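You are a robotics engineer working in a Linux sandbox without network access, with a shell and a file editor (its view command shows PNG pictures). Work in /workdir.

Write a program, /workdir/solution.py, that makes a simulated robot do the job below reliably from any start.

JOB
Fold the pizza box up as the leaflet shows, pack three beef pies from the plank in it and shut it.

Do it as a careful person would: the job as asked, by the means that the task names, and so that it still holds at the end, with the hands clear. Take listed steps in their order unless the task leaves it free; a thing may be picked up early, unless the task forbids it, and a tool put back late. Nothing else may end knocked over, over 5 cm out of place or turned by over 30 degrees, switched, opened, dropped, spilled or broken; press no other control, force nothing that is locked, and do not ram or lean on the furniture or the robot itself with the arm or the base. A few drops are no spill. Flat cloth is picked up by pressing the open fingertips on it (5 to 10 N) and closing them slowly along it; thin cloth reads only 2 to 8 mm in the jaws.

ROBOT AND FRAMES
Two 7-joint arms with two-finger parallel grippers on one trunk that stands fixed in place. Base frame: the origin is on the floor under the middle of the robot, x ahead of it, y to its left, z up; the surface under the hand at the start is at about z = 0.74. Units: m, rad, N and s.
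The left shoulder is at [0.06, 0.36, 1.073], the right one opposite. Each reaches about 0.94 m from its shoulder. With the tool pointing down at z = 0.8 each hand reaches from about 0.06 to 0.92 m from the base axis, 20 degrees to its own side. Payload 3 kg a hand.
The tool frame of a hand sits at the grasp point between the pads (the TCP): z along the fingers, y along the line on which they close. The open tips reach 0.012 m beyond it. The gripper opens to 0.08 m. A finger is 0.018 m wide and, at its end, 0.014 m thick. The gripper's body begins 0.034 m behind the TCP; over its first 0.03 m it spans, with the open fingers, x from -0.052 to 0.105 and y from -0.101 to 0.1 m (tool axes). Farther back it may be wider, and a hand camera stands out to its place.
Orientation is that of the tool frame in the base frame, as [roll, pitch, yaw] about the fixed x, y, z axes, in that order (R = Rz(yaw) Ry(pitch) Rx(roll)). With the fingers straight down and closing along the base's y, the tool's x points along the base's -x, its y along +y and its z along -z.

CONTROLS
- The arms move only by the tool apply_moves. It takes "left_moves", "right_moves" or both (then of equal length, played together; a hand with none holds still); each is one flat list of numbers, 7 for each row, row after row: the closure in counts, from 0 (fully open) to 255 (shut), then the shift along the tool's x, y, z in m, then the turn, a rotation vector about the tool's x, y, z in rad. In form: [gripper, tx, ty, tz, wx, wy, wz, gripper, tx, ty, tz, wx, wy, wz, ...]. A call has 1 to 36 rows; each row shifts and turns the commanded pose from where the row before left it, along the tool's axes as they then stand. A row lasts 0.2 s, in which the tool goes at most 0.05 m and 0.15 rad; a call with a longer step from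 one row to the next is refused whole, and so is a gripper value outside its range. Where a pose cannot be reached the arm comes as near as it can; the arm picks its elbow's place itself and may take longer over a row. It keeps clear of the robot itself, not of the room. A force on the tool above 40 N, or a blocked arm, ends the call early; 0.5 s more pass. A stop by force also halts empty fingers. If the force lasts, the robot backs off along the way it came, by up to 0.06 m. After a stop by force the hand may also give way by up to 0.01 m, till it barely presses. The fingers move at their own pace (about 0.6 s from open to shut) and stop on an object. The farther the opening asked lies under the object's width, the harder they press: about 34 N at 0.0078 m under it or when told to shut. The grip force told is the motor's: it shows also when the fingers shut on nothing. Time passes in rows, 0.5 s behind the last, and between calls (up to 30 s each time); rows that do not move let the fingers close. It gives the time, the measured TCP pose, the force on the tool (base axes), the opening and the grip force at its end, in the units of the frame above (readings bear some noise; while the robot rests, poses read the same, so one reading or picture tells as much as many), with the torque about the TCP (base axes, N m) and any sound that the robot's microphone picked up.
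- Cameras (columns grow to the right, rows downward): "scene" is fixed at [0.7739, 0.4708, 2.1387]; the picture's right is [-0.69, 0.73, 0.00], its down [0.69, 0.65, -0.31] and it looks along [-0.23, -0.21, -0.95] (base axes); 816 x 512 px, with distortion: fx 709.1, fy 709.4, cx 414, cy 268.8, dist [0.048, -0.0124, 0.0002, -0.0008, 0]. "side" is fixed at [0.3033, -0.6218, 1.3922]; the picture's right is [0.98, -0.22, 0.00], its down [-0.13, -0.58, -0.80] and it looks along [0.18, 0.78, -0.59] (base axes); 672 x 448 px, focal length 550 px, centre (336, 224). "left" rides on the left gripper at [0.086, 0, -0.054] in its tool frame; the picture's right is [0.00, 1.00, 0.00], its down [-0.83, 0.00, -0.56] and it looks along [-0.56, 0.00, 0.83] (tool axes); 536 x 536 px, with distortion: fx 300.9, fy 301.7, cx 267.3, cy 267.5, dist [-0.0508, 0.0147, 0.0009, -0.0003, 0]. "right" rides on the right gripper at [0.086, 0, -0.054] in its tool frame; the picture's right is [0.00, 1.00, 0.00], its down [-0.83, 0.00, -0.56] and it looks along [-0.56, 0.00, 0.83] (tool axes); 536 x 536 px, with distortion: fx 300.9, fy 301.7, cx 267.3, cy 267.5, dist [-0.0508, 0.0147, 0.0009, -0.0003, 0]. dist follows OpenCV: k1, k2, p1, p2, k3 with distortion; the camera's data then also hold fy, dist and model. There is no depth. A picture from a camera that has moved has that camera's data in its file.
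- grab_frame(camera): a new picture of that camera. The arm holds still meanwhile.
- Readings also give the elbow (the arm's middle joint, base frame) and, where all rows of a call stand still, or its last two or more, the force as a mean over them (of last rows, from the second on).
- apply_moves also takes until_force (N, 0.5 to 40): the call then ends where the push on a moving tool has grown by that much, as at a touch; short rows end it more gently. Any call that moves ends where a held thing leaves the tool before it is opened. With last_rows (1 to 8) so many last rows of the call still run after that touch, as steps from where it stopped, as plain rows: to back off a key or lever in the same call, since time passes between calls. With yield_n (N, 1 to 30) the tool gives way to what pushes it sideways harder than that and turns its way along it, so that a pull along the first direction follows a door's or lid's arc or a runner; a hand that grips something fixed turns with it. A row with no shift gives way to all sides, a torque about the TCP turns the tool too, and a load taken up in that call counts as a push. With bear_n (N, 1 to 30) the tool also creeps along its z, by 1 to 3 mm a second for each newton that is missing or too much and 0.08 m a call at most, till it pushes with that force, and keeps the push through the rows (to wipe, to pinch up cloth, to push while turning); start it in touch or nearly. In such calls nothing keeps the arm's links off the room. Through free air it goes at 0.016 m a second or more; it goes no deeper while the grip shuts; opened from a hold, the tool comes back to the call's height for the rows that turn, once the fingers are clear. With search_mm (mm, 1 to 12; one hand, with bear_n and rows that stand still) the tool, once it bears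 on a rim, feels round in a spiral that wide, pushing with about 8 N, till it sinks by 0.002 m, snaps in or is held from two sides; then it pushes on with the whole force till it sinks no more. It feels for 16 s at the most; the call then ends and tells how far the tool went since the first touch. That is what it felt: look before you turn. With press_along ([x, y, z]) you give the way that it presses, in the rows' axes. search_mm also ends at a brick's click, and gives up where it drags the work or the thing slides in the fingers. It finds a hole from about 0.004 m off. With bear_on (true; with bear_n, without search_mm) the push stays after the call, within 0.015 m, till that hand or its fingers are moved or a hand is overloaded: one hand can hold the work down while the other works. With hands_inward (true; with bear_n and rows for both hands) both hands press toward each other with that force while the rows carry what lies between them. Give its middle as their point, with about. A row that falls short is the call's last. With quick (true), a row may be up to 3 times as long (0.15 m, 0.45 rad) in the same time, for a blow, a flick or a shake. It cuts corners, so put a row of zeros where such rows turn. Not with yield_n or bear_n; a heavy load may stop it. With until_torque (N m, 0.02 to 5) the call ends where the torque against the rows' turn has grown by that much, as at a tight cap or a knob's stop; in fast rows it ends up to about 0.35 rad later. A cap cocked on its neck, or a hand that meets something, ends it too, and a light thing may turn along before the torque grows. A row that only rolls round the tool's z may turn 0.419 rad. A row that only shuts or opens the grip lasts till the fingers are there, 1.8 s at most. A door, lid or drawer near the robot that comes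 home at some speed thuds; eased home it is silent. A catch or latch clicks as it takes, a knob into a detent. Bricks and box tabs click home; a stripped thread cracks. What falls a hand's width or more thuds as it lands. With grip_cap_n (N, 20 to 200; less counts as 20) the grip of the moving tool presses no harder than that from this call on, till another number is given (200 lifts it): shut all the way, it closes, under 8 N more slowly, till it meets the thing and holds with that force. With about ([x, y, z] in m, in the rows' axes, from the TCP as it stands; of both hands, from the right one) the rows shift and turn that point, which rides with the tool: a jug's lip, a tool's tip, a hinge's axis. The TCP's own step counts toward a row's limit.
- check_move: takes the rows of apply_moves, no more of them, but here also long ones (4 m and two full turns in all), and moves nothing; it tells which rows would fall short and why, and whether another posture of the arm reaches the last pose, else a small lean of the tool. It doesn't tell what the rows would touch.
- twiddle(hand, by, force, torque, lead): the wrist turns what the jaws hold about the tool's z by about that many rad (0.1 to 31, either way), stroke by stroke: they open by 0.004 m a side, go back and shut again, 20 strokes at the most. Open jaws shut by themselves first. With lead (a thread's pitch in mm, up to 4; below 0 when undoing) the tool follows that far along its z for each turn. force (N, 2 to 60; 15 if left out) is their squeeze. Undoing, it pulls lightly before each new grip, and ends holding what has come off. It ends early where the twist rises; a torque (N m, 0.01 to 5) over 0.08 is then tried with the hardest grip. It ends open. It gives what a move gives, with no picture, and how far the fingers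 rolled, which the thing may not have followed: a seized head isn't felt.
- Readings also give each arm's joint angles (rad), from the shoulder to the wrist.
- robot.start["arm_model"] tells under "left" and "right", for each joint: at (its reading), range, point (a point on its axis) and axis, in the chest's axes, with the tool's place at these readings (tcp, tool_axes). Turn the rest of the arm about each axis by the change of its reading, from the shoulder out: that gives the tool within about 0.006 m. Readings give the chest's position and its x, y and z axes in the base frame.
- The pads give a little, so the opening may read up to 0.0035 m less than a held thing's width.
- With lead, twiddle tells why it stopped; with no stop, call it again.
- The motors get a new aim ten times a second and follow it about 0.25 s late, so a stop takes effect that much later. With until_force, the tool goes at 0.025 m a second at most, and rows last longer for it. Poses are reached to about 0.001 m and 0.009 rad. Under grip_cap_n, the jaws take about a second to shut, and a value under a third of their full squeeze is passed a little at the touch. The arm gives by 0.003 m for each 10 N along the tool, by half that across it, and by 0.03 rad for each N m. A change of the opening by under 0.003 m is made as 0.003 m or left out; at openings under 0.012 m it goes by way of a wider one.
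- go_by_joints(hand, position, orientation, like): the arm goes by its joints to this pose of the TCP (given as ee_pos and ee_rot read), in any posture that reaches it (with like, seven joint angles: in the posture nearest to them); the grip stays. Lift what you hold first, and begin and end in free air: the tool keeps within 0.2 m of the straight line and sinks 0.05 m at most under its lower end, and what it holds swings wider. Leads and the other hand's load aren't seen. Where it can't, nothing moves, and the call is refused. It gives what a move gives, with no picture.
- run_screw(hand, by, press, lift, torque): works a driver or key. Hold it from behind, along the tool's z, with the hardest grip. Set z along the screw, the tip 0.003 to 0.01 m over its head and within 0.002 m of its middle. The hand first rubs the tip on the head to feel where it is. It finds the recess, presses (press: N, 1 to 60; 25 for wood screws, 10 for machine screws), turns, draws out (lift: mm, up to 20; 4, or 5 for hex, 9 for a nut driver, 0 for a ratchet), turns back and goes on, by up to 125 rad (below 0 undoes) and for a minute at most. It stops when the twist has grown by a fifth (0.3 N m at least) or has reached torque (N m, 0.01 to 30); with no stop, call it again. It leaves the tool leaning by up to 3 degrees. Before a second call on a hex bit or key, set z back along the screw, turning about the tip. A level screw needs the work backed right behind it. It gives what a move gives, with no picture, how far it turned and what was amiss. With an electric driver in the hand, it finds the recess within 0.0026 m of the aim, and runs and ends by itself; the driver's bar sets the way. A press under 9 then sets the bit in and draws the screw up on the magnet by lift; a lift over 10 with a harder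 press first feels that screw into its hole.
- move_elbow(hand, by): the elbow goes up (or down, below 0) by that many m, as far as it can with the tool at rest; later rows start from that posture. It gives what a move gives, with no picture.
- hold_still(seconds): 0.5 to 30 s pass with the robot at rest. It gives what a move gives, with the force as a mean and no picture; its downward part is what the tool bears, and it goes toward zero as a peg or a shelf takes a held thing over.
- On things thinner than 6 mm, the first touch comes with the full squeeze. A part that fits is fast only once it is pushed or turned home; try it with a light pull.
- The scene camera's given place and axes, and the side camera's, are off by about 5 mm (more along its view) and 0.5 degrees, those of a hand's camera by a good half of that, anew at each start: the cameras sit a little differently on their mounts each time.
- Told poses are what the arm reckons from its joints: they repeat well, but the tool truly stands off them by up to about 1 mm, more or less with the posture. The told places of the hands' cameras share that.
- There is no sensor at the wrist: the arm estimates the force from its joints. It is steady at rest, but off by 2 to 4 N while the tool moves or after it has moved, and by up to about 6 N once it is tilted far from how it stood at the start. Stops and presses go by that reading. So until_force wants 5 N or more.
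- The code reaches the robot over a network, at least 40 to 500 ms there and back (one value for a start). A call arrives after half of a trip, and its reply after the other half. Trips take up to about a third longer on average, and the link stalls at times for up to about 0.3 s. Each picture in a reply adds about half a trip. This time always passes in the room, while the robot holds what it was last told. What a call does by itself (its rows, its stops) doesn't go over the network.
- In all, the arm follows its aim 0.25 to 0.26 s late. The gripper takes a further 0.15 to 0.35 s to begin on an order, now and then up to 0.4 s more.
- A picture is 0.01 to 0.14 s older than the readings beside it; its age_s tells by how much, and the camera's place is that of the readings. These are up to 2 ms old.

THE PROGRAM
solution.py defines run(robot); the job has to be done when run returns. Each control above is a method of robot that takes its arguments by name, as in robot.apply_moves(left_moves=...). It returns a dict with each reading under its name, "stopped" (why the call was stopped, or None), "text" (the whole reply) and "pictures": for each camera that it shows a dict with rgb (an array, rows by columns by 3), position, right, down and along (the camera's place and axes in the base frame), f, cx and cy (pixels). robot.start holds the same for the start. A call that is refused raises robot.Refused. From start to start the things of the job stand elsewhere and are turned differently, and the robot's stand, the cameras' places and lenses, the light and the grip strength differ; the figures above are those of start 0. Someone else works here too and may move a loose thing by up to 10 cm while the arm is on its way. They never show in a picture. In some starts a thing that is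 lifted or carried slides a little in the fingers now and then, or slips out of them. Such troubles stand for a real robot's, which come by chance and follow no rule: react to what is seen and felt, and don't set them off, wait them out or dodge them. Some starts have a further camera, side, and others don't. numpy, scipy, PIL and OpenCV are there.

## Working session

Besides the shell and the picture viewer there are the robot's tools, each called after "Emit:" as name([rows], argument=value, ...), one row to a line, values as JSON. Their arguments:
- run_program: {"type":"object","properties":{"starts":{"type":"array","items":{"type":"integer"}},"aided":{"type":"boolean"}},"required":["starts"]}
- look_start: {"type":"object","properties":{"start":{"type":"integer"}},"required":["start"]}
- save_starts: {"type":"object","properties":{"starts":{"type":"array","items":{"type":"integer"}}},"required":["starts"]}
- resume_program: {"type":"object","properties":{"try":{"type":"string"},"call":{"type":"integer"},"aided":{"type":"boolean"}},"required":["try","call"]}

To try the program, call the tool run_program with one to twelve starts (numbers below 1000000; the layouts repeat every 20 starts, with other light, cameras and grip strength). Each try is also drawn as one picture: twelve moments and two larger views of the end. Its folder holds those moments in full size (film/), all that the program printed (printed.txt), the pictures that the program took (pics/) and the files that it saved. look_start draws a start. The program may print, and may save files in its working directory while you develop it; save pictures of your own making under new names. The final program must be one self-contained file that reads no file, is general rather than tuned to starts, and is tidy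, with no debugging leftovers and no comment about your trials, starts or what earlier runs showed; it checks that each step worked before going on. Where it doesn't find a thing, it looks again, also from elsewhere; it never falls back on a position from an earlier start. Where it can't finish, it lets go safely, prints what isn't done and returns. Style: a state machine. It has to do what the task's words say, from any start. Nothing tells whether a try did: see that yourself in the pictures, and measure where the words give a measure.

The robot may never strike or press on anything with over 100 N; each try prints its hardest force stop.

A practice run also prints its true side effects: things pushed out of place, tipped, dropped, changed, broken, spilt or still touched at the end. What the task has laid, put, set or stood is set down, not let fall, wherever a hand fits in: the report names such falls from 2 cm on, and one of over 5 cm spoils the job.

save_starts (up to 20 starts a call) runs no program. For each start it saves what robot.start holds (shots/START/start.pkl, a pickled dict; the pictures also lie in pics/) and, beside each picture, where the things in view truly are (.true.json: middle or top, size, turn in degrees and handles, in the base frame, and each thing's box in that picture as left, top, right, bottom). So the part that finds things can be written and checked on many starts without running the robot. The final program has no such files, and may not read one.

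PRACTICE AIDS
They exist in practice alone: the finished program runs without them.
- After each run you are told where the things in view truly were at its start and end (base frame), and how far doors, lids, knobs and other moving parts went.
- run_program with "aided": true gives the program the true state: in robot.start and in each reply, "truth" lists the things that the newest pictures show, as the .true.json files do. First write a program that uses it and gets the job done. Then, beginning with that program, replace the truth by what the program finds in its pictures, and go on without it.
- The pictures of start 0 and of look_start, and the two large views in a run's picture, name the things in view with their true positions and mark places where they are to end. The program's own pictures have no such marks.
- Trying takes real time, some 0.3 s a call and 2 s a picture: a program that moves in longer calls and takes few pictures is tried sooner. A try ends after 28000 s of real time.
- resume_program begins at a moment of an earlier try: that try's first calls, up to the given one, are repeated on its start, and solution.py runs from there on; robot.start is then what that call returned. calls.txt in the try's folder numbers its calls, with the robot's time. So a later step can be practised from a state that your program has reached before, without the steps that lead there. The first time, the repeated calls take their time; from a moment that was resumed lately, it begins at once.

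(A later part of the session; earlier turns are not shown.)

```bash
cd /workdir && wc -l src/*.py && cat src/e_fold.py
```

```text
   80 src/a_head.py
  182 src/b_arms.py
  135 src/c_model.py
  142 src/d_eyes.py
  514 src/e_fold.py
  355 src/f_job.py
  106 src/x_truth.py
 1514 total
class Crease:
    """A crease that lies on the table, with a flap of the given depth beyond it."""

    def __init__(self, hinge, outward, depth):
        self.hinge, self.outward, self.depth = vec(*hinge, 0), vec(*outward, 0), depth

    def tool(self, yaw, lean_out=0):
        return tool(yaw, lean_out * self.outward[:2])

    def finger(self, out, height, axes):
        """The waypoint that puts the fingers' lower edge, on the side that faces the crease, at this spot."""
        edge = vec(-FINGER_HALF * np.sign((axes.T @ self.outward)[0]), 0, TIP)
        return self.hinge + out * self.outward + height * UP - axes @ edge, axes

    def push_spot(self, angle, lead, below_rim=11):
        """Where that edge pushes the flap when it stands at `angle`; `lead` is how far it aims into the card."""
        s, c, half = sin(angle), cos(angle), CARD / 2
        if angle < 90:
            drop = np.interp(angle, (20, 60), (8, below_rim))
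            return self.depth * c + half * s - lead, max(2.0, half + self.depth * s - half * c - drop)
        reach = self.depth - below_rim
        return reach * c + (half - lead) * s, half + reach * s - (half - lead) * c


def lid_point(back, lid, along, off=0.0):
    """The point `along` the lid from its hinge and `off` its middle plane, inward, at these two crease angles."""
    def way(angle):
        return vec(0, -cos(angle), sin(angle))
    return vec(0, -WALL_HINGE, CARD / 2) + WALL_HEIGHT * way(back) + along * way(back + lid) + off * way(back + lid + 90)


def inner_wall_point(front, top, inner, along):
    """(v, z) of a point on the inner wall's outer face."""
    def way(angle):
        return vec(cos(angle), sin(angle))
    heading = front + top + inner
    return (vec(WALL_HINGE, CARD / 2) + WALL_HEIGHT * way(front) + TOP_WIDTH * way(front + top)
            + along * way(heading) + CARD / 2 * way(heading - 90))


class Folder:
    """The hand movements that fold the card. Creases spring back by about half, so most are bent too far."""

    SKIM = 0.8      # height of a fingertip that is to catch the edge of flat card

    def __init__(self, arms):
        self.arms = arms

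    def slide(self, goal):
        """Cage two opposite corners of the flat card between the fingertips and slide it to `goal`."""
        arms, here = self.arms, self.arms.frame
        side, yaw = (1, 53) if here.heading > -12 else (-1, 127)
        corner = Crease((-70.5 * side, -FLAP_HINGE - FLAP_DEPTH), (-0.6 * side, -0.8), 0)

        def cage(clear, height, frame=here):
            poses = {'left': (vec(side * (97.5 + 0.7 * clear), 166.5 + 0.7 * clear, TIP + height), tool(0), 0),
                     'right': corner.finger(clear - 13, height, corner.tool(yaw, -14)) + (36,)}
            return {hand: (here.from_base(frame.to_base(place)), here.axes.T @ frame.axes @ axes, opening)
                    for hand, (place, axes, opening) in poses.items()}

        def through(*poses):
            return {hand: [pose[hand] for pose in poses] for hand in HANDS}

        arms.fly(through(cage(10, 100), cage(10, 9), cage(10, 4), cage(10, 4)))
        arms.move(through(cage(10, 0.5), cage(10, 0.5)), step=1)
        if max(arms.give(hand)[2] for hand in HANDS) > 1.8:
            raise Trouble('a finger came down on the card')
        arms.move(through(cage(10, 1.6), cage(4, 1.6), cage(0, 1.6)))
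        travel = max(np.linalg.norm(cage(0, 0, goal)[hand][0] - cage(0, 0)[hand][0]) for hand in HANDS)
        try:
            for share in np.r_[np.arange(12, travel, 36) / travel, 1]:
                arms.trust_heights()
                frame = Frame(*(here.origin + share * (goal.origin - here.origin))[:2],
                              here.heading + share * (goal.heading - here.heading))
                arms.move(cage(0, 1.6, frame), step=6)
        finally:
            free = {hand: arms.aimed(hand)[0] + cage(10, 0.5, frame)[hand][0] - cage(0, 0, frame)[hand][0] for hand in HANDS}
            arms.fly({hand: [(place,), (place,), (place + 8 * UP,), (place + 50 * UP,)] for hand, place in free.items()})
        arms.frame = goal

    def buckle(self, creases, squeeze, top):
        """Squeeze the flat card between both hands and lift its edges, so that both flaps start to fold."""
        arms = self.arms
        depth = next(iter(creases.values())).depth

        def finger(hand, out, height):      # leaning in puts the working edge lowest; later it would only crowd the wrists
            return creases[hand].finger(out, height, creases[hand].tool(0, np.interp(height, (6, 20), (-3, 0))))

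        def through(spots):
            return {hand: [finger(hand, out, height + level[hand]) for out, height in spots(hand)] for hand in creases}

        def up_when_pushed(hand):
            return creases[hand].outward[0]

        level = arms.feel_table({hand: finger(hand, depth + 5, 0) + (40,) for hand in creases})
        arms.move(through(lambda hand: [(depth + 5, self.SKIM + 0.4)] * 2 + [
            (depth - inward, self.SKIM + rise - up_when_pushed(hand) * offset)
            for inward, rise, offset in ((-1, 0, 0), (1, 0, 0), (3, 0.2, 0.5), (4, 1.5, 1), (5, 3, 1))]))
        give = {hand: arms.give(hand) for hand in creases}
        out = {hand: give[hand] @ crease.outward for hand, crease in creases.items()}
        mean_out = np.mean(list(out.values()))
        if not 2.5 < mean_out < 9.5:
            raise Trouble('the fingers did not meet both edges of the card')

        def arc(hand):
            for angle, share in ((5, .75), (7, .9), (10, 1), (10, 1), (13, 1), (13, 1), (17, 1), (21, .95),
                                 (21, .95), (26, .85), (33, .75), (top, .65)):
                scale = share * squeeze / mean_out
                radius = depth - 5 + out[hand] * (1 - scale)
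                yield radius * cos(angle), self.SKIM + radius * sin(angle) - scale * give[hand][2]
            yield from ((depth * cos(top), depth * sin(top)), (depth * cos(25) + 3, depth * sin(25)), (depth + 8, 12))

        arms.move(through(arc))

    def lift_edge(self, hand, crease, yaw, top, bite=6.0):
        """Start a fold with one hand: press the finger against the card's edge and lift it by friction."""
        arms, depth, axes = self.arms, crease.depth, crease.tool(yaw, -4)

        def through(spots):
            return {hand: [crease.finger(out, height + level[hand], axes) for out, height in spots]}

        level = arms.feel_table({hand: crease.finger(depth + 5, 0, axes) + (20,)})
        arms.move(through([(depth + 5, self.SKIM + 0.4)] * 2 + [
            (depth - inward, self.SKIM + rise) for inward, rise in ((-1, 0), (1, 0), (3, 0), (bite - 1, .5), (bite, 2.5))]))
        radius = depth - bite
        arms.move(through([(radius * cos(a), self.SKIM + radius * sin(a)) for a in np.linspace(7, top, 9)]
                          + [(depth * cos(top), depth * sin(top)),
                             (depth * cos(top - 15) + 3, depth * sin(top - 15)), (depth + 7, 13)]))

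    def pinch_up(self, crease):
        """Start a fold to one side: one finger bears on the card, the other closes on its edge and is tipped up."""
        arms, sag = self.arms, 2.0      # by which the load on one finger turns the hand back

        def span(angle, width, squeeze=0, clear=1, height=-9):
            edge = crease.depth * sin(angle) + 1
            tilt = np.degrees(np.arcsin((edge - CARD) / (width + FINGER_THICK)))
            out = crease.depth * cos(angle) + angle / 12 + clear        # the flap lags a little
            middle = vec(out, edge + height) - width / 2 * vec(cos(tilt), sin(tilt))
            place = crease.hinge + middle[0] * crease.outward + middle[1] * UP - crease.tool(90, -tilt) @ (0, 0, TIP)
            return place, crease.tool(90, -tilt - sag), width - squeeze

        arms.fly({'left': (vec(0, crease.hinge[1] + 260, 170), tool(-45)), 'right': span(0, 80, 0, 5, 120)})
        arms.fly({'right': [span(0, 80, 0, 5, height) for height in (10, 4)]})
        arms.move({'right': [span(0, 80, 0, 5)] * 2}, step=2.5)
        if abs(arms.give('right')[2] - 8.5) > 3:
            raise Trouble('the fingertips did not come down astride the crease')
        sag = np.degrees((arms.aimed('right')[1] - arms.frame.axes.T @ arms.measured('right')[1])[:, 2] @ crease.outward)
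        squeeze = 6.5 + arms.give('right') @ crease.outward
        arms.move({'right': [span(0, 76, 0, 3)] * 3 + [span(0, 75, 2)] * 3 + [span(0, 75, squeeze)] * 4
                   + [span(angle, 75 - 3 * (angle // 10), squeeze) for angle in range(2, 59, 2)]})
        arms.move({'right': [span(angle, 60, squeeze, clear, height) for angle, clear, height in (
            (58, 1, -4), (58, 1, -1), (54, 2, 1), (46, 4, 2), (38, 6, 3), (30, 8, 4))]})
        arms.grip('right', 80)
        arms.rise('right')

    @staticmethod
    def bend_way(crease, start, top, lead, axes_at, count=None):
        angles = np.linspace(start, top, count or int((top - start) / 8) + 2)
        return [crease.finger(*crease.push_spot(a, np.interp(a, (start, start + 14), (min(1, lead), lead))), axes_at(a))
                for a in angles]

    @staticmethod
    def release_way(crease, top, axes_at):
        rest = 0.6 * top - 4
        angles = np.arange(top, rest - 25, -15)
        way = [crease.finger(*crease.push_spot(a, -3), axes_at(a)) for a in angles]
        return way + [(way[-1][0] + 6 * crease.outward,)]

    def fold_sides(self, angle):
        """Bend both side walls far over at once; pushing at the same height, the hands back each other."""
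        arms, top, sign = self.arms, 136, {'left': 1, 'right': -1}
        creases = {hand: Crease((s * SIDE_HINGE, 0), (s, 0), SIDE_DEPTH) for hand, s in sign.items()}
        stands = {hand: min(75, angle[SIDE[s] + ' side']) for hand, s in sign.items()}
        self.line_up(sign, 0)
        if min(stands.values()) < FLAT:
            self.buckle(creases, 11.7, 40)
            stands = dict.fromkeys(HANDS, 14)

        def axes_at(hand, a):
            return creases[hand].tool(0, np.interp(a, (80, 125), (0, 25 if hand == 'left' else 16)))

        arms.fly({hand: crease.finger(SIDE_DEPTH + 7, crease.push_spot(stands[hand], 0)[1], tool(0)) + (40,)
                  for hand, crease in creases.items()})
        self.bend_pair(creases, stands, top, 3, axes_at)
        arms.wait(7)
        arms.fly({hand: self.release_way(crease, top, partial(axes_at, hand)) for hand, crease in creases.items()})
        self.fall_out()

    def bend_pair(self, creases, stands, top, lead, axes_at):
        """Bend two facing flaps to `top` at one pace, and make sure on the way that each finger has its flap."""
        arms, midway = self.arms, np.clip(max(stands.values()) + 10, 55, top - 3)
        arms.move({hand: self.bend_way(crease, stands[hand], midway, lead, partial(axes_at, hand), 7)
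                   for hand, crease in creases.items()})
        if sum(arms.give(hand) @ crease.outward for hand, crease in creases.items()) < 1.5:
            raise Trouble('a flap has not come up')
        arms.move({hand: [crease.finger(*crease.push_spot(a, lead), axes_at(hand, a))
                          for a in np.linspace(midway, top, int((top - midway) / 6) + 2)[1:]]
                   for hand, crease in creases.items()})

    def line_up(self, sign, v, height=120):
        """Bring one hand behind the other, each over its side of the card."""
        self.arms.fly({hand: [(vec(side * out, v + shift * (1 if hand == 'left' else -1), z), tool(0))
                              for out, shift, z in ((90, 130, height + 40), (140, 70, height + 20), (150, 20, height))]
                       for hand, side in sign.items()})

    def in_line(self):
        left, right = (self.arms.aimed(hand)[0] for hand in HANDS)
        return abs(left[1] - right[1]) < 160 < abs(left[0] - right[0])

    def fall_out(self, height=110):
        """Draw the hands back from the card, lift them and bring them side by side again."""
        places = {hand: self.arms.aimed(hand)[0] for hand in HANDS}
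        ways = {}
        for hand, (u, v, z) in places.items():
            u = 152 * np.sign(2 * u - sum(place[0] for place in places.values()))
            aside, top = (1 if hand == 'left' else -1), max(height, z + 15)
            ways[hand] = [(vec(u, v, z + 15), tool(0)), (vec(u, v, top),), (vec(u * 0.92, v + 70 * aside, top + 20),),
                          (vec(u * 0.5, min(v + 130 * aside, 150), top + 30),)]
        self.arms.fly(ways)
        self.arms.lift_elbows()

    def fold_ears(self, end, sides):
        """Sweep the ears at one end inward, far over, while the other hand holds the card down at the other end.

        The finger rises with the ear, which hangs on a leaning wall; held low, the ear would snag on the floor.
        """
        arms, top = self.arms, 160
        hand, holder = ('left', 'right') if end > 0 else ('right', 'left')
        arms.fly({hand: (vec(0, end * 190, 140), tool(0), 0), holder: (vec(0, -end * 175, 140), tool(end * 90), 80)})
        arms.press(holder, 0, -end * 175, tool(end * 90), 80, 9)
        for side in sides:
            axes = tool(0, (6 * side, 0))
            hinge = vec(side * 93, end * EAR_HINGE, 16) - axes @ (0, 0, TIP)

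            def spot(angle, clear=0):
                along = vec(-side * sin(angle), end * cos(angle), 0)
                normal = vec(side * cos(angle), end * sin(angle), 0)
                radius = np.interp(angle, (0, 20, 45, 70, 90, 115, 150), (56, 58, 54, 48, 46, 46, 44))
                beside = CARD / 2 + 9 * abs(normal[0]) + 16 * abs(normal[1]) + clear
                return hinge + radius * along + beside * normal + 8 * sin(angle) * UP

            arms.fly({hand: [(vec(*spot(0, 16)[:2], 90), axes), (spot(0, 16),)]})
            arms.move({hand: [(spot(a),) for a in np.linspace(0, top, 16)]})
            arms.wait(4)
            arms.fly({hand: [(spot(a),) for a in np.linspace(top, 70, 6)] + [(vec(*spot(70)[:2], 90),)]})
        arms.fly({hand: (vec(0, end * 190, 120), tool(0))})
        arms.rise(holder)

    def raise_front(self, angle):
        """Curl the front panels up, from their free edge inward."""
        arms = self.arms
        arms.fly({'left': (vec(0, 210, 140), tool(-90), 20), 'right': (vec(0, -90, 140), tool(0), 20)})
        arms.press('right', 0, -72, tool(0, (8, 0)), 20, 9)
        wall = Crease((0, WALL_HINGE), (0, 1), 86)
        inner = Crease((0, WALL_HINGE + WALL_HEIGHT + TOP_WIDTH), (0, 1), INNER_DEPTH)
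        axes, start = wall.tool(-90, -4), angle['front'] + angle['top'] + angle['inner']
        if start < 9:
            self.lift_edge('left', Crease((0, 147), (0, 1), 49), -90, 50, bite=5.5)

        def spot(angle):
            return wall.finger(wall.depth * cos(angle), CARD / 2 + wall.depth * sin(angle) - 13, axes)

        arms.fly({'left': [wall.finger(106, 15, axes), wall.finger(102.5, 2.5, axes)]})
        arms.move({'left': self.bend_way(inner, np.clip(start, 12, 30), 55, 3, lambda a: axes)
                   + [spot(a) for a in np.arange(34, 101, 6)]})
        arms.wait(3)
        arms.fly({'left': [spot(a) for a in np.arange(90, 40, -12)] + [(vec(0, 190, 120),)]})
        arms.rise('right')

    def roll_front(self, angle):
        """Roll the inner wall over the front ears, and end with the fingers astride the double wall.

        A fingertip runs over the narrow top strip, for both its creases have to bend alike. The right hand
        bears on the back ears meanwhile: that holds the box and sets the side walls upright.
        """
        arms = self.arms

        def on_ears(height, opening):
            return vec(0, -EAR_HINGE, height + TIP), tool(90), opening

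        def leading(v, height):
            return vec(0, v + FINGER_THICK + 11.5, height + TIP), tool(0), 23

        def trailing(v, height, lean, opening):
            axes = tool(0, (0, lean))
            return vec(0, v, height) - axes @ (0, opening / 2, TIP), axes, opening

        arms.fly({'left': (vec(0, 215, 140), tool(0), 23), 'right': on_ears(125, 80)})
        arms.fly({'right': [on_ears(100, 80), on_ears(54, 80)]})
        arms.move({'right': [on_ears(*spot) for spot in ((47, 80), (44, 74), (41, 68), (38, 62), (34, 62), (31, 62))
                             for _ in range(3)]})
        if arms.give('right')[2] < 4:
            raise Trouble('the holding hand did not come down on the back ears')
        now = vec(angle['front'], angle['top'], angle['inner'])
        if now[1] + now[2] < 72:
            way = [inner_wall_point(*(now + k * vec(90 - now[0], 12, 12)), 12) for k in np.linspace(0, 1, 6)]
            arms.fly({'left': [leading(way[0][0] + 30, 110), leading(way[0][0] + 22, way[0][1] - 3)]})
            arms.move({'left': [leading(*spot) for spot in way]}, step=6)
            arms.move({'left': [leading(*spot) for spot in ((80, 59), (76, 56), (72, 52), (65, 51), (70, 51), (70, 51))]}, step=2)
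            arms.move({'left': [leading(*spot) for spot in ((70, 42), (68, 36), (66, 30), (62, 20), (61, 9))]}, step=3)
        else:       # rolled before and sprung back: the outer finger sets the wall upright, the inner one presses it in
            clear = WALL_HINGE + WALL_HEIGHT * cos(now[0]) + 12
            arms.fly({'left': [trailing(clear, 100, 27, 64), trailing(clear, 33, 27, 64)]})
            arms.move({'left': [trailing(*spot) for spot in (
                (98, 37, 27, 64), (98, 37, 27, 52), (98, 37, 27, 42), (98, 37, 27, 34), (98, 37, 27, 32), (98, 35, 18, 30),
                (98, 32, 9, 28), (98, 28, 0, 26), (98, 20, 0, 24), (98, 9, 0, 23))]}, step=4, swing=3)
        self.set_top_strip()
        arms.rise('right')

    def set_top_strip(self):
        """Bear on the double wall with the palm, the fingers loose: under a lasting load the top strip creeps level."""
        arms = self.arms
        arms.move({'left': [(vec(0, 86.5, height + TIP), tool(0), 23) for height in (9, 9, 1)]}, step=4)
        for height in (-2, -4, -5.5):
            if arms.force('left') < 25:
                arms.move({'left': (vec(0, 86.5, height + TIP),)}, step=1)
        arms.wait(12)
        arms.move({'left': (vec(0, 86.5, 13 + TIP),)}, step=8)

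    def straddle_front(self):
        self.arms.fly({'left': [(vec(0, EAR_HINGE, 120), tool(0), 60), (vec(0, EAR_HINGE - 5, 30),)]})

    def seat_tabs(self, count):
        """Pinch the double wall lightly and press it down with the palm until so many tabs have clicked home."""
        arms, goal = self.arms, self.arms.clicks + count

        def astride(height, opening, lean=0):
            axes = tool(0, (0, lean))
            return vec(0, EAR_HINGE, height) - axes @ (0, 0, TIP), axes, opening

        for again in range(3):
            if arms.clicks >= goal:
                break
            if again:
                arms.move({'left': [astride(13, 8), astride(13, 23), astride(13, 23)]})
                self.set_top_strip()
            # The tabs drag on the floor; rocking the hand lifts the inner wall past it.
            arms.move({'left': [astride(13, 22, -5)] * 2 + [astride(13, 8, -5)] * 5
                       + [astride(13, 8, lean) for lean in (-2, 1, 4, 4, 2, 0, 0)]})
            for height in (3, -1, -5.5):
                if arms.clicks < goal and arms.width('left') < 13:
                    arms.move({'left': [astride(height, 8)] * 3}, step=5)
            for _ in range(2):
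                if arms.clicks < goal and arms.width('left') < 13:
                    arms.wait(3)

    def leave_front(self):
        """Open wide before lifting the hand, or the wall would wedge between the fingers and come along."""
        arms = self.arms
        u, v, z = arms.aimed('left')[0]
        arms.move({'left': [(vec(u, v, max(z, 14 + TIP)), None, opening) for opening in (None, 30, 30, 70, 70, 70)]})
        arms.fly({'left': (vec(u, v, 120),)})

    def drag_tray(self, goal):
        """Take the tray by its double wall and slide it to `goal`."""
        arms = self.arms
        arms.fly({'left': [(vec(0, EAR_HINGE, 120), tool(0), 34), (vec(0, EAR_HINGE, 70),)]})
        arms.move({'left': (vec(0, EAR_HINGE, 36),)}, step=8)
        arms.grip('left', 4)
        if not 6 < arms.width('left') < 13:
            raise Trouble('the front wall is not between the fingers')
        arms.frame = goal
        try:
            arms.move({'left': (vec(0, EAR_HINGE, 36), tool(0))}, step=8, swing=1.5)
        finally:
            arms.grip('left', 34)
        arms.rise('left', 120)

    def hold_lid(self):
        self.arms.fly({'left': (vec(0, -120, 150), tool(-90), 80), 'right': (vec(0, -380, 140), tool(90), 20)})
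        self.arms.press('left', 0, -180, tool(-90, (0, 6)), 80, 9)

    def start_wings(self):
        sign, v = {'left': -1, 'right': 1}, -245
        self.line_up(sign, v)
        self.buckle({hand: Crease((s * WING_HINGE, v), (s, 0), WING_DEPTH) for hand, s in sign.items()}, 13.7, 45)
        self.fall_out()

    def fold_wings(self, stands):
        """Fold the wings just upright: their spring against the side walls is what keeps the lid shut.

        One finger's pad pushes, while the other finger stays clear over the lid. The wing's edge clings to the pad,
        so the pad rises with it.
        """
        arms, top = self.arms, 94
        self.hold_lid()
        for side, start in stands.items():
            axes = tool(90, (4 * side, -18))

            def pad(angle, lead, above=0):
                drop = np.interp(angle, (45, 80), (min(8, WING_DEPTH * sin(start) - 5), 9))
                out = WING_DEPTH * cos(angle) + CARD / 2 * sin(angle) - lead
                edge = vec(side * (WING_HINGE + out), -292, WING_DEPTH * sin(angle) - drop + above)
                return edge - axes @ (0, -side * 40, TIP), axes, 80

            arms.fly({'right': [pad(start, -9, 55), pad(start, -9)]})
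            arms.move({'right': [pad(start, -3), pad(start, 1)] + [pad(a, 3) for a in np.linspace(start + 2, top, 16)]})
            arms.fly({'right': [pad(a, -4) for a in np.linspace(top, 35, 5)] + [pad(25, -9, 50)]})
        arms.fly({'right': (vec(0, -380, 120), tool(90))})
        arms.rise('left', 140)

    def fold_flap(self, start):
        """Bend the flap right over, so that it rests a little past upright and slips in behind the front wall."""
        arms, top = self.arms, 168
        crease = Crease((0, -FLAP_HINGE), (0, -1), FLAP_DEPTH)
        self.hold_lid()
        if start < 10:
            self.lift_edge('right', crease, 90, 48)
            start = 16
        axes = crease.tool(90, 6)
        out, height = crease.push_spot(start, 1)
        arms.fly({'right': [crease.finger(FLAP_DEPTH + 6, height + 1, axes), crease.finger(out + 3, height, axes)]})
        arms.move({'right': self.bend_way(crease, start, top, 3, lambda a: axes)})
        arms.wait(6)
        arms.fly({'right': self.release_way(crease, top, lambda a: axes)})
        arms.rise('right', 120)
        arms.rise('left', 140)

    def hold_tray(self):
        """Bear on the tray near its front, with the wrist well clear of where the lid will swing."""
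        axes = tool(-90, (0, 11))
        self.arms.fly({'left': [(vec(0, 46, 150), tool(-90), 80), (vec(0, 46, 90), axes)]})
        self.arms.lift_elbows(15)
        self.arms.press('left', 0, 46, axes, 80, 6, hover=80)

    def start_lid(self, flap):
        """Take the lid by its flap and lift it until it no longer falls back flat."""
        arms, top = self.arms, 52

        def pinch(angle, flex=0.0):
            heading = angle + min(flap, 100) - flex
            return lid_point(angle, 0, LID_LENGTH) + 24 * vec(0, -cos(heading), sin(heading)), tool(0, (0, heading - 90))

        arms.fly({'right': (vec(0, -322, 120), tool(0), 36)})
        self.hold_tray()
        arms.fly({'right': [(pinch(0)[0] + (0, 5, 45), pinch(0)[1]), pinch(0)]})
        arms.grip('right', 0)
        if not 1 < arms.width('right') < 6:
            raise Trouble('the flap is not between the fingers')
        arms.move({'right': [pinch(a, min(a / 2, 8)) for a in np.linspace(3, top, 13)]})
        arms.wait(3)
        arms.move({'right': [pinch(a, 8 * (a - 24) / (top - 24)) for a in np.linspace(top, 24, 6)]})
        arms.grip('right', 36)
        place, axes = arms.aimed('right')
        arms.fly({'right': [(place - 45 * axes[:, 2],), (vec(0, -320, 190), tool(0))]})
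        arms.rise('left', 140)

    def raise_lid(self, start):
        """Push the lid up from behind until the back wall stands."""
        arms, lean, top = self.arms, 20, 92
        axes = tool(90, (0, -lean))

        def behind(angle, clear=0.0):
            inset = np.interp(angle, (10, 45), (11, 22))
            on_face = angle < 90 - lean
            bend = np.interp(angle, (20, 40), (0, 8)) + max(0, angle - 90)
            touch = lid_point(min(angle, 90), bend, LID_LENGTH - (0 if on_face else inset), -CARD / 2)
            return touch - (0, clear, 0) - axes @ (-FINGER_HALF, 0, TIP - (inset if on_face else 0)), axes, 0

        first = behind(start - 1, 14)[0]
        arms.fly({'right': (vec(0, first[1] - 30, first[2] + 110), axes, 0)})
        self.hold_tray()
        arms.fly({'right': [(first + (0, -20, 0),), (first,)]})
        arms.move({'right': [behind(a) for a in np.linspace(start, top, 20)]})
        arms.wait(6)
        arms.fly({'right': [behind(a, 4) for a in np.linspace(top, 40, 7)]})
        arms.fly({'right': [(arms.aimed('right')[0] + (0, -50, 20),), (vec(0, -340, 270), tool(30))]})
        arms.rise('left', 140)

    def shut_lid(self, angle):
        """Hold both wings in with one corner of a fingertip each, and swing the lid down between the side walls.

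        Only its friction on the table holds the tray. So the lid goes up slowly and on a low arc, which bears on the
        tray; once the lid is over, the tray is drawn forward, and its drag sets the back wall upright.
        """
        arms, along, off, end = self.arms, 150, 24, 166
        sign = {'left': -1, 'right': 1}
        back, start = angle['back'], angle['back'] + angle['lid']
        wings = {hand: min(85, angle[SIDE[s] + ' wing']) for hand, s in sign.items()}
        held = {hand: 83 - 0.4 * min(25, wing - min(wings.values())) for hand, wing in wings.items()}
        first = min(start, 80)      # lower down, a wing may lie outside its wall

        def beside(hand, out, slope, wing=90, above=0.0):
            side, axes = sign[hand], tool(15 * sign[hand], (14 * sign[hand], 0))
            corner = axes @ (side * FINGER_HALF, FINGER_THICK, TIP)
            wall = np.interp(slope, (40, 55, 65, 78, 90, 105, 125), (34, 45, 50, 56, 62, 73, 90))
            wall = back if slope == start else max(wall, min(back, slope))
            drag = np.interp(slope, (95, 135, end), (0, 44, 50)) * (slope != start)
            point = lid_point(wall, slope - wall, along, off - WING_DEPTH * (1 - sin(wing)))
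            return point + (side * out, drag, above) - corner, axes, 0

        def rim(wing):
            return WING_HINGE + CARD / 2 + WING_DEPTH * cos(wing)

        self.line_up(sign, beside('left', 0, start)[0][1], 240)
        arms.fly({hand: [beside(hand, 138, start, above=60), beside(hand, rim(wing) + 8, start, wing)]
                  for hand, wing in wings.items()})
        arms.move({hand: [beside(hand, rim(w) - 3 - 3 * k / 8, start, w) for k, w in enumerate(np.linspace(wing, 90, 9))]
                   + [beside(hand, held[hand], start)] for hand, wing in wings.items()})
        if sum(arms.give(hand)[0] * side for hand, side in sign.items()) < 1.5:
            raise Trouble('the fingers do not hold both wings')
        for slopes, step in ((np.linspace(first, 100, 18), 3), (np.linspace(100, end, 19), 8)):
            arms.move({hand: [beside(hand, held[hand], slope) for slope in slopes[1:]] for hand in HANDS}, step=step)
        arms.move({hand: [beside(hand, out, end) for out in (86, 90, 96, 104, 115)] for hand in HANDS})
        self.fall_out(130)

    def press_lid(self):
        arms = self.arms
        arms.fly({'left': [(vec(0, 60, 170), tool(0), 40), (vec(0, 60, 115),)]})
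        arms.move({'left': (vec(0, 60, 59.5),)}, step=4)
        arms.wait(4)
        arms.rise('left', 150)
```

```bash
cd /workdir && cat src/f_job.py
```

```text
def both(name, angle):
    return {f'{side} {name}': angle for side in SIDE.values()}


class Job:
    """The state machine. Every state acts, then looks; what is seen decides which state comes next."""

    STEPS = {'find': 'finding the box', 'place': 'sliding the card within reach',
             'lift_side': 'lifting a side wall', 'sides': 'folding the side walls',
             'back_ears': 'folding the back ears', 'front_ears': 'folding the front ears',
             'front': 'raising the front wall', 'roll': 'rolling the front wall over', 'tabs': 'seating the tabs',
             'drag': 'sliding the tray back within reach', 'start_wings': 'lifting the wings',
             'lift_wing': 'lifting a wing', 'wings': 'folding the wings', 'flap': 'folding the flap',
             'lid_off_table': 'lifting the lid',
             'lid_up': 'raising the back wall', 'find_pies': 'finding the pies', 'pack': 'packing the pies',
             'shut': 'shutting the lid', 'press': 'pressing the lid home'}
    TRIES = {'find': 8, 'find_pies': 10, 'pack': 10}
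    SPRUNG_BACK = {'front': 53, 'top': 52, 'inner': 56}
    USUAL = {'sides': both('side', 78), 'back_ears': both('back ear', 91), 'front_ears': both('front ear', 91),
             'front': {'front': 37, 'top': 3, 'inner': 34}, 'roll': SPRUNG_BACK, 'tabs': SPRUNG_BACK,
             'start_wings': both('wing', 15), 'wings': both('wing', 44),
             'flap': {'flap': 102}, 'lid_off_table': {'back': 12, 'lid': -2},
             'lid_up': {'back': 34, 'lid': 7}, 'shut': {'back': 90, 'lid': 75, **both('wing', 87)},
             'press': {'lid': 89}}      # the angles at which a step tends to leave the creases that it works on
    LOCKED = {'front': 89.6, 'top': 80.5, 'inner': 99, **both('side', 88.7), **both('front ear', 89.6)}
    SURVEYS = ((480, 40), (600, 120), (440, -120), (600, -120))
    PIE_SURVEYS = ((90, 360, 260, 0), (150, 380, 300, 50), (-20, 220, 260, 0), (230, 250, 260, 0))
    SLOTS = ((-42, 30), (42, 30), (0, -28))

    def __init__(self, robot):
        self.arms, self.eyes = Arms(robot), Eyes(robot)
        self.folder = Folder(self.arms)
        self.mishaps = Trouble, robot.Refused
        self.tries = dict.fromkeys(self.STEPS, 0)
        self.box = Box(np.zeros(len(COORDINATES)))
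        self.usual = {}
        self.calibrated = False
        self.work_x = None
        self.clicks_before_roll = None
        self.pies = []

    def run(self):
        state = 'find'
        while state != 'done':
            if self.tries[state] >= self.TRIES.get(state, 5):
                print(f'Not finished: {self.STEPS[state]} did not succeed, and the steps after it are not done.')
                return
            self.tries[state] += 1
            self.usual = self.USUAL.get(state, self.usual)
            self.attempt(state, getattr(self, state))
            state = self.next_state() if self.calibrated and self.attempt(state, self.look) else 'find'
        print('The box is folded, packed and shut.')

    def attempt(self, state, action):
        try:
            action()
            return True
        except self.mishaps as mishap:
            print(f'While {self.STEPS[state]}: {mishap}')
            self.let_go()
            return False

    def let_go(self):
        arms = self.arms
        away = [self.folder.fall_out] if self.folder.in_line() else [
            partial(arms.rise, hand, 150) for hand in sorted(HANDS, key=lambda hand: -arms.place(hand)[2])]
        for step in [arms.back_out] + away:
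            try:
                step()
            except self.mishaps as mishap:
                print(f'While letting go: {mishap}')

    def next_state(self):
        angle = self.box.angle

        def all_over(least, ending):
            return all(value >= least for name, value in angle.items() if name.endswith(ending))

        if self.loose_tabs():
            if angle['front'] > 82 and self.clicks_before_roll is not None:
                return 'tabs'
            if max(angle['far side'], angle['near side']) < 10 and not self.in_place(12, 3):
                return 'place'
            if not all_over(60 if all_over(40, 'back ear') else 68, 'side'):
                return 'lift_side' if len(self.lower_than(FLAT, 'side')) == 1 else 'sides'
            if not all_over(80, 'back ear'):
                return 'back_ears'
            if not all_over(80, 'front ear'):
                return 'front_ears'
            return 'front' if angle['front'] < 28 else 'roll'
        if angle['lid'] > 65 and angle['back'] > 80 and all_over(70, 'wing'):
            return 'done' if angle['lid'] > 86.5 else 'press'
        if angle['back'] + angle['lid'] < 75 and self.tries['drag'] < 3 and not self.in_place(40, 10):
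            return 'drag'
        if angle['back'] + angle['lid'] < 5.5:
            if not all_over(35, 'wing'):
                return ('wings', 'lift_wing', 'start_wings')[len(self.lower_than(FLAT, 'wing'))]
            return 'flap' if angle['flap'] < 92 else 'lid_off_table'
        if angle['back'] < 26:
            return 'lid_up'
        return 'shut' if len(self.packed()) >= 3 else 'pack' if self.loose_pies() else 'find_pies'

    def view(self, left, right):
        """Pictures from both hands, each at (u, v, height, yaw), tipped so that its camera looks well down."""
        arms, ways = self.arms, {}
        for hand, (u, v, height, yaw) in zip(HANDS, (left, right)):
            here = arms.aimed(hand)[0]
            lifted = vec(*here[:2], max(here[2], height - 50 if here[1] < 260 else 110))     # far left, the elbow must stay in
            ways[hand] = [(lifted,), ((lifted + (u, v, height)) / 2, tool((arms.yaw(hand) + yaw) / 2)),
                          (vec(u, v, height), tool(yaw, (20 * cos(yaw), 20 * sin(yaw))), 80)]
        try:
            arms.fly(ways)
        except OutOfReach:
            pass        # a picture from nearly there serves as well
        arms.lift_elbows()
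        return [self.eyes.picture(hand) for hand in HANDS]

    def take_box(self, box):
        self.box, self.arms.frame = box, box.frame

    def look(self):
        """Bring what is known of the box and the pies up to date; if the box has shifted, look again from over it."""
        for _ in range(3):
            z = 270 if max(self.box.angle['back'], self.usual.get('back', 0)) > 25 else 200
            views = self.view((70, 20, z, -85), (70, -280, z, -60)) + self.view((0, 70, z, -10), (0, -220, z, 10))
            box = self.eyes.track(self.box, views, self.usual, {} if self.loose_tabs() else self.LOCKED)
            if box is None:
                raise Trouble('the box is not to be seen')
            shift = np.abs((box.state - self.box.state)[:3] * (1, 1, 4)).max()
            self.take_box(box)
            if shift < 25:
                break
        self.usual = {}
        for hand in HANDS:
            self.arms.untwist(hand)
        if box.angle['back'] + box.angle['lid'] < 75:
            self.pies = self.eyes.pies(views[::2], self.pies)

    def find(self):
        """Search from high up, each time from somewhere else; the first views of the card also gauge the cameras."""
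        self.arms.frame = Frame(*self.SURVEYS[(self.tries['find'] - 1) // 2 % len(self.SURVEYS)], 0)
        views = self.view((50, 160, 280, -10), (50, -160, 280, 10))
        box = self.eyes.search(self.box.having(self.usual), views) or self.eyes.search(self.box, views)
        if box is None:
            raise Trouble('the box is not in view')
        self.take_box(box)
        if not self.calibrated:
            for left, right in (((20, 60, 200, -10), (20, -230, 200, 10)), ((20, 40, 190, -90), (20, -300, 190, -60)),
                                ((40, 120, 180, 50), (20, -220, 190, 90))):
                views += self.view(left, right)
            self.take_box(self.eyes.calibrate(self.box, views))
            self.calibrated = True
            self.pies = self.eyes.pies(views, [])

    def work_place(self):
        """Square to the robot, as near as the table allows, and clear of the pies' plank."""
        x = self.work_x or 435
        y = min([-20] + [pie[1] - 300 for pie in self.pies if abs(pie[0] - x) < 150])
        return Frame(x, max(y, -50), 0)

    def in_place(self, shift, twist):
        here, goal = self.box.frame, self.work_place()
        return self.work_x and np.abs(here.origin - goal.origin).max() < shift and abs(here.heading) < twist

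    def table_reaches(self, x):
        """Feel with a fingertip, beside the card, whether the table's top reaches to x."""
        arms = self.arms
        spots = [vec(x, y, TABLE_Z) for y in (0, 50, -50, 100, -100, 150, -150, -200, -250, -300)]
        free = [spot for spot, (u, v, _) in zip(spots, self.box.frame.from_base(spots)) if abs(u) > 165 or not -390 < v < 225]
        if not free:
            return True
        arms.frame = Frame(x, free[0][1], 0)
        hand, other, away = ('left', 'right', -300) if free[0][1] >= 0 else ('right', 'left', 300)
        try:
            arms.fly({hand: (vec(0, 0, 120), tool(0), 0), other: (vec(130, away, 200), tool(0))})
            arms.fly({hand: [(vec(0, 0, TIP + 10),), (vec(0, 0, TIP + 4),)]})
            arms.move({hand: [(vec(0, 0, TIP - 4),)] * 2}, step=1)
            found = arms.give(hand)[2] > 2
            arms.rise(hand, 60)
        finally:
            arms.frame = self.box.frame
        return found

    def place(self):
        """Slide the flat card to where both arms can work on it."""
        if self.work_x is None:
            found_x = self.box.frame.origin[0]
            self.work_x = next((x for x in np.arange(np.clip(found_x + 20, 405, 435), 560, 30)
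                                if x > found_x - 45 or self.table_reaches(x - 115)), 560)
            self.look()
        self.bring_to_work_place(self.folder.slide)

    def drag(self):
        self.bring_to_work_place(self.folder.drag_tray)

    def bring_to_work_place(self, bring):
        goal = self.work_place()
        bring(goal)
        self.take_box(self.box.having({'x': goal.origin[0], 'y': goal.origin[1], 'heading': goal.heading}))

    def lower_than(self, limit, name):
        """The angles of those of a pair of flaps that stand lower than the limit, by side."""
        return {s: angle for s in SIDE for angle in [self.box.angle[f'{SIDE[s]} {name}']] if angle < limit}

    def lift_one(self, name, hinge, depth, v):
        side, = self.lower_than(FLAT, name)
        self.usual = {f'{SIDE[side]} {name}': 21}
        self.folder.pinch_up(Crease((side * hinge, v), (side, 0), depth))

    def lift_side(self):
        self.lift_one('side', SIDE_HINGE, SIDE_DEPTH, 0)

    def sides(self):
        self.folder.fold_sides(self.box.angle)

    def ears(self, end):
        self.folder.fold_ears(end, self.lower_than(80, f'{END[end]} ear'))

    def back_ears(self):
        self.ears(-1)

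    def front_ears(self):
        self.ears(1)

    def front(self):
        self.folder.raise_front(self.box.angle)

    def roll(self):
        self.clicks_before_roll = self.arms.clicks
        self.lock_front(partial(self.folder.roll_front, self.box.angle))

    def tabs(self):
        self.lock_front(self.folder.straddle_front)

    def lock_front(self, get_astride):
        try:
            get_astride()
            self.folder.seat_tabs(self.loose_tabs())
        finally:
            self.folder.leave_front()

    def loose_tabs(self):
        return 2 if self.clicks_before_roll is None else max(0, 2 - (self.arms.clicks - self.clicks_before_roll))

    def start_wings(self):
        self.folder.start_wings()

    def lift_wing(self):
        self.lift_one('wing', WING_HINGE, WING_DEPTH, -250)

    def wings(self):
        self.folder.fold_wings(self.lower_than(35, 'wing'))

    def flap(self):
        self.folder.fold_flap(self.box.angle['flap'])

    def lid_off_table(self):
        self.folder.start_lid(self.box.angle['flap'])

    def lid_up(self):
        self.folder.raise_lid(self.box.angle['back'] + self.box.angle['lid'])

    def packed(self):
        return [pie for pie in map(self.box.frame.from_base, self.pies) if np.abs(pie[:2]).max() < 75]

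    def loose_pies(self):
        return [pie for pie in map(self.box.frame.from_base, self.pies) if np.abs(pie[:2]).max() > 110]

    def find_pies(self):
        spot = self.PIE_SURVEYS[(self.tries['find_pies'] - 1) % len(self.PIE_SURVEYS)]
        self.pies = self.eyes.pies(self.view(spot, (20, -230, 280, 10))[:1], self.pies)

    def yaw_for(self, pie):
        """A yaw at which the fingers clear the box and the other pies; far left, the hand's thin side faces the wall."""
        others = [other for other in self.loose_pies() if np.linalg.norm(other - pie) > 30]

        def room(yaw):
            tips = [pie[:2] + side * 45 * tool(yaw)[:2, 1] for side in (1, -1)]
            return min([16] + [np.abs(tip).max() - 100 for tip in tips]
                       + [np.linalg.norm(tip - other[:2]) - PIE_RADIUS for tip in tips for other in others])

        best = np.interp(self.box.frame.to_base(pie)[1], (330, 430), (0, 90)) - self.box.frame.heading
        return max((best + change for change in (0, -20, 20, -40, -60, -90)), key=room)

    def hover_over_pie(self):
        """Bring the open fingers down to just over the nearest loose pie, following it if it is moved meanwhile."""
        arms, pie, low = self.arms, min(self.loose_pies(), key=lambda p: p[1]), False
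        for _ in range(8):
            if low:
                arms.fly({'left': [(vec(*pie[:2], 90),), (pie + 36 * UP,)]})
            else:
                arms.fly({'left': [(vec(*arms.aimed('left')[0][:2], 130),), (vec(*pie[:2], 130), tool(self.yaw_for(pie)), 76)],
                          'right': (vec(0, -290, 280),)})
            pies = self.eyes.pies([self.eyes.picture('left')], self.pies)
            seen = min(map(self.box.frame.from_base, pies), key=lambda p: np.linalg.norm(p - pie), default=pie + 99)
            in_place = np.linalg.norm((seen - pie)[:2]) < (12 if low else 20)
            if low and in_place:
                return pie
            self.pies, low = pies, in_place
            if not self.loose_pies():
                break
            pie = min(self.loose_pies(), key=lambda p: np.linalg.norm(p - pie))
        raise Trouble('the pie is no longer there')

    def holds_pie(self):
        """The light grip hardly stands out from the reading's noise, so a low reading is taken again."""
        for _ in range(5):
            if self.arms.grip_force('left') > 0.35:
                return True
            self.arms.wait(0.5)
        return False

    def carry(self, pie, slot):
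        """Carry the pie low, so that a slip does it no harm; tells whether it has stayed between the fingers."""
        arms = self.arms
        gate = slot + (pie[:2] - slot) * min(1, 185 / np.linalg.norm(pie[:2] - slot))
        try:
            for leg in ([(pie + 14 * UP,), (vec(*pie[:2], 65),)], [(vec(*gate, 65), tool(0))],
                        [(vec(*gate, 80),), (vec(*slot, 80),)], [(vec(*slot, 48),)]):
                arms.fly({'left': leg}, step=30)
                if not self.holds_pie():
                    return False
        except Trouble:
            arms.fly({'left': [(vec(*arms.aimed('left')[0][:2], 80),), (vec(*gate, 80),), (vec(*gate, 32),)]}, step=25)
            raise
        arms.move({'left': [(vec(*slot, 30),), (vec(*slot, 25),), (vec(*slot, CARD + 18),)]}, step=10)
        return True

    def pack(self):
        arms = self.arms
        slot = vec(*max(self.SLOTS, key=lambda slot: min([58] + [np.linalg.norm(p[:2] - slot) for p in self.packed()])))
        pie = self.hover_over_pie()
        arms.move({'left': (pie + 4 * UP,)}, step=8)
        if arms.give('left')[2] > 2.5:
            raise Trouble('a finger came down on the pie')
        arms.grip('left', 50.5)     # any tighter, and the pie would keep a dent
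        arms.wait(2)
        try:
            arrived = self.carry(pie, slot)
        finally:
            arms.grip('left', 64)
        arms.rise('left', 120)
        if not arrived:
            raise Trouble('the pie is not between the fingers')
        self.pies = [p for p in self.pies if np.linalg.norm(p - self.box.frame.to_base(pie)) > 40]

    def shut(self):
        self.folder.shut_lid(self.box.angle)

    def press(self):
        self.folder.press_lid()


def run(robot):
    Job(robot).run()
```

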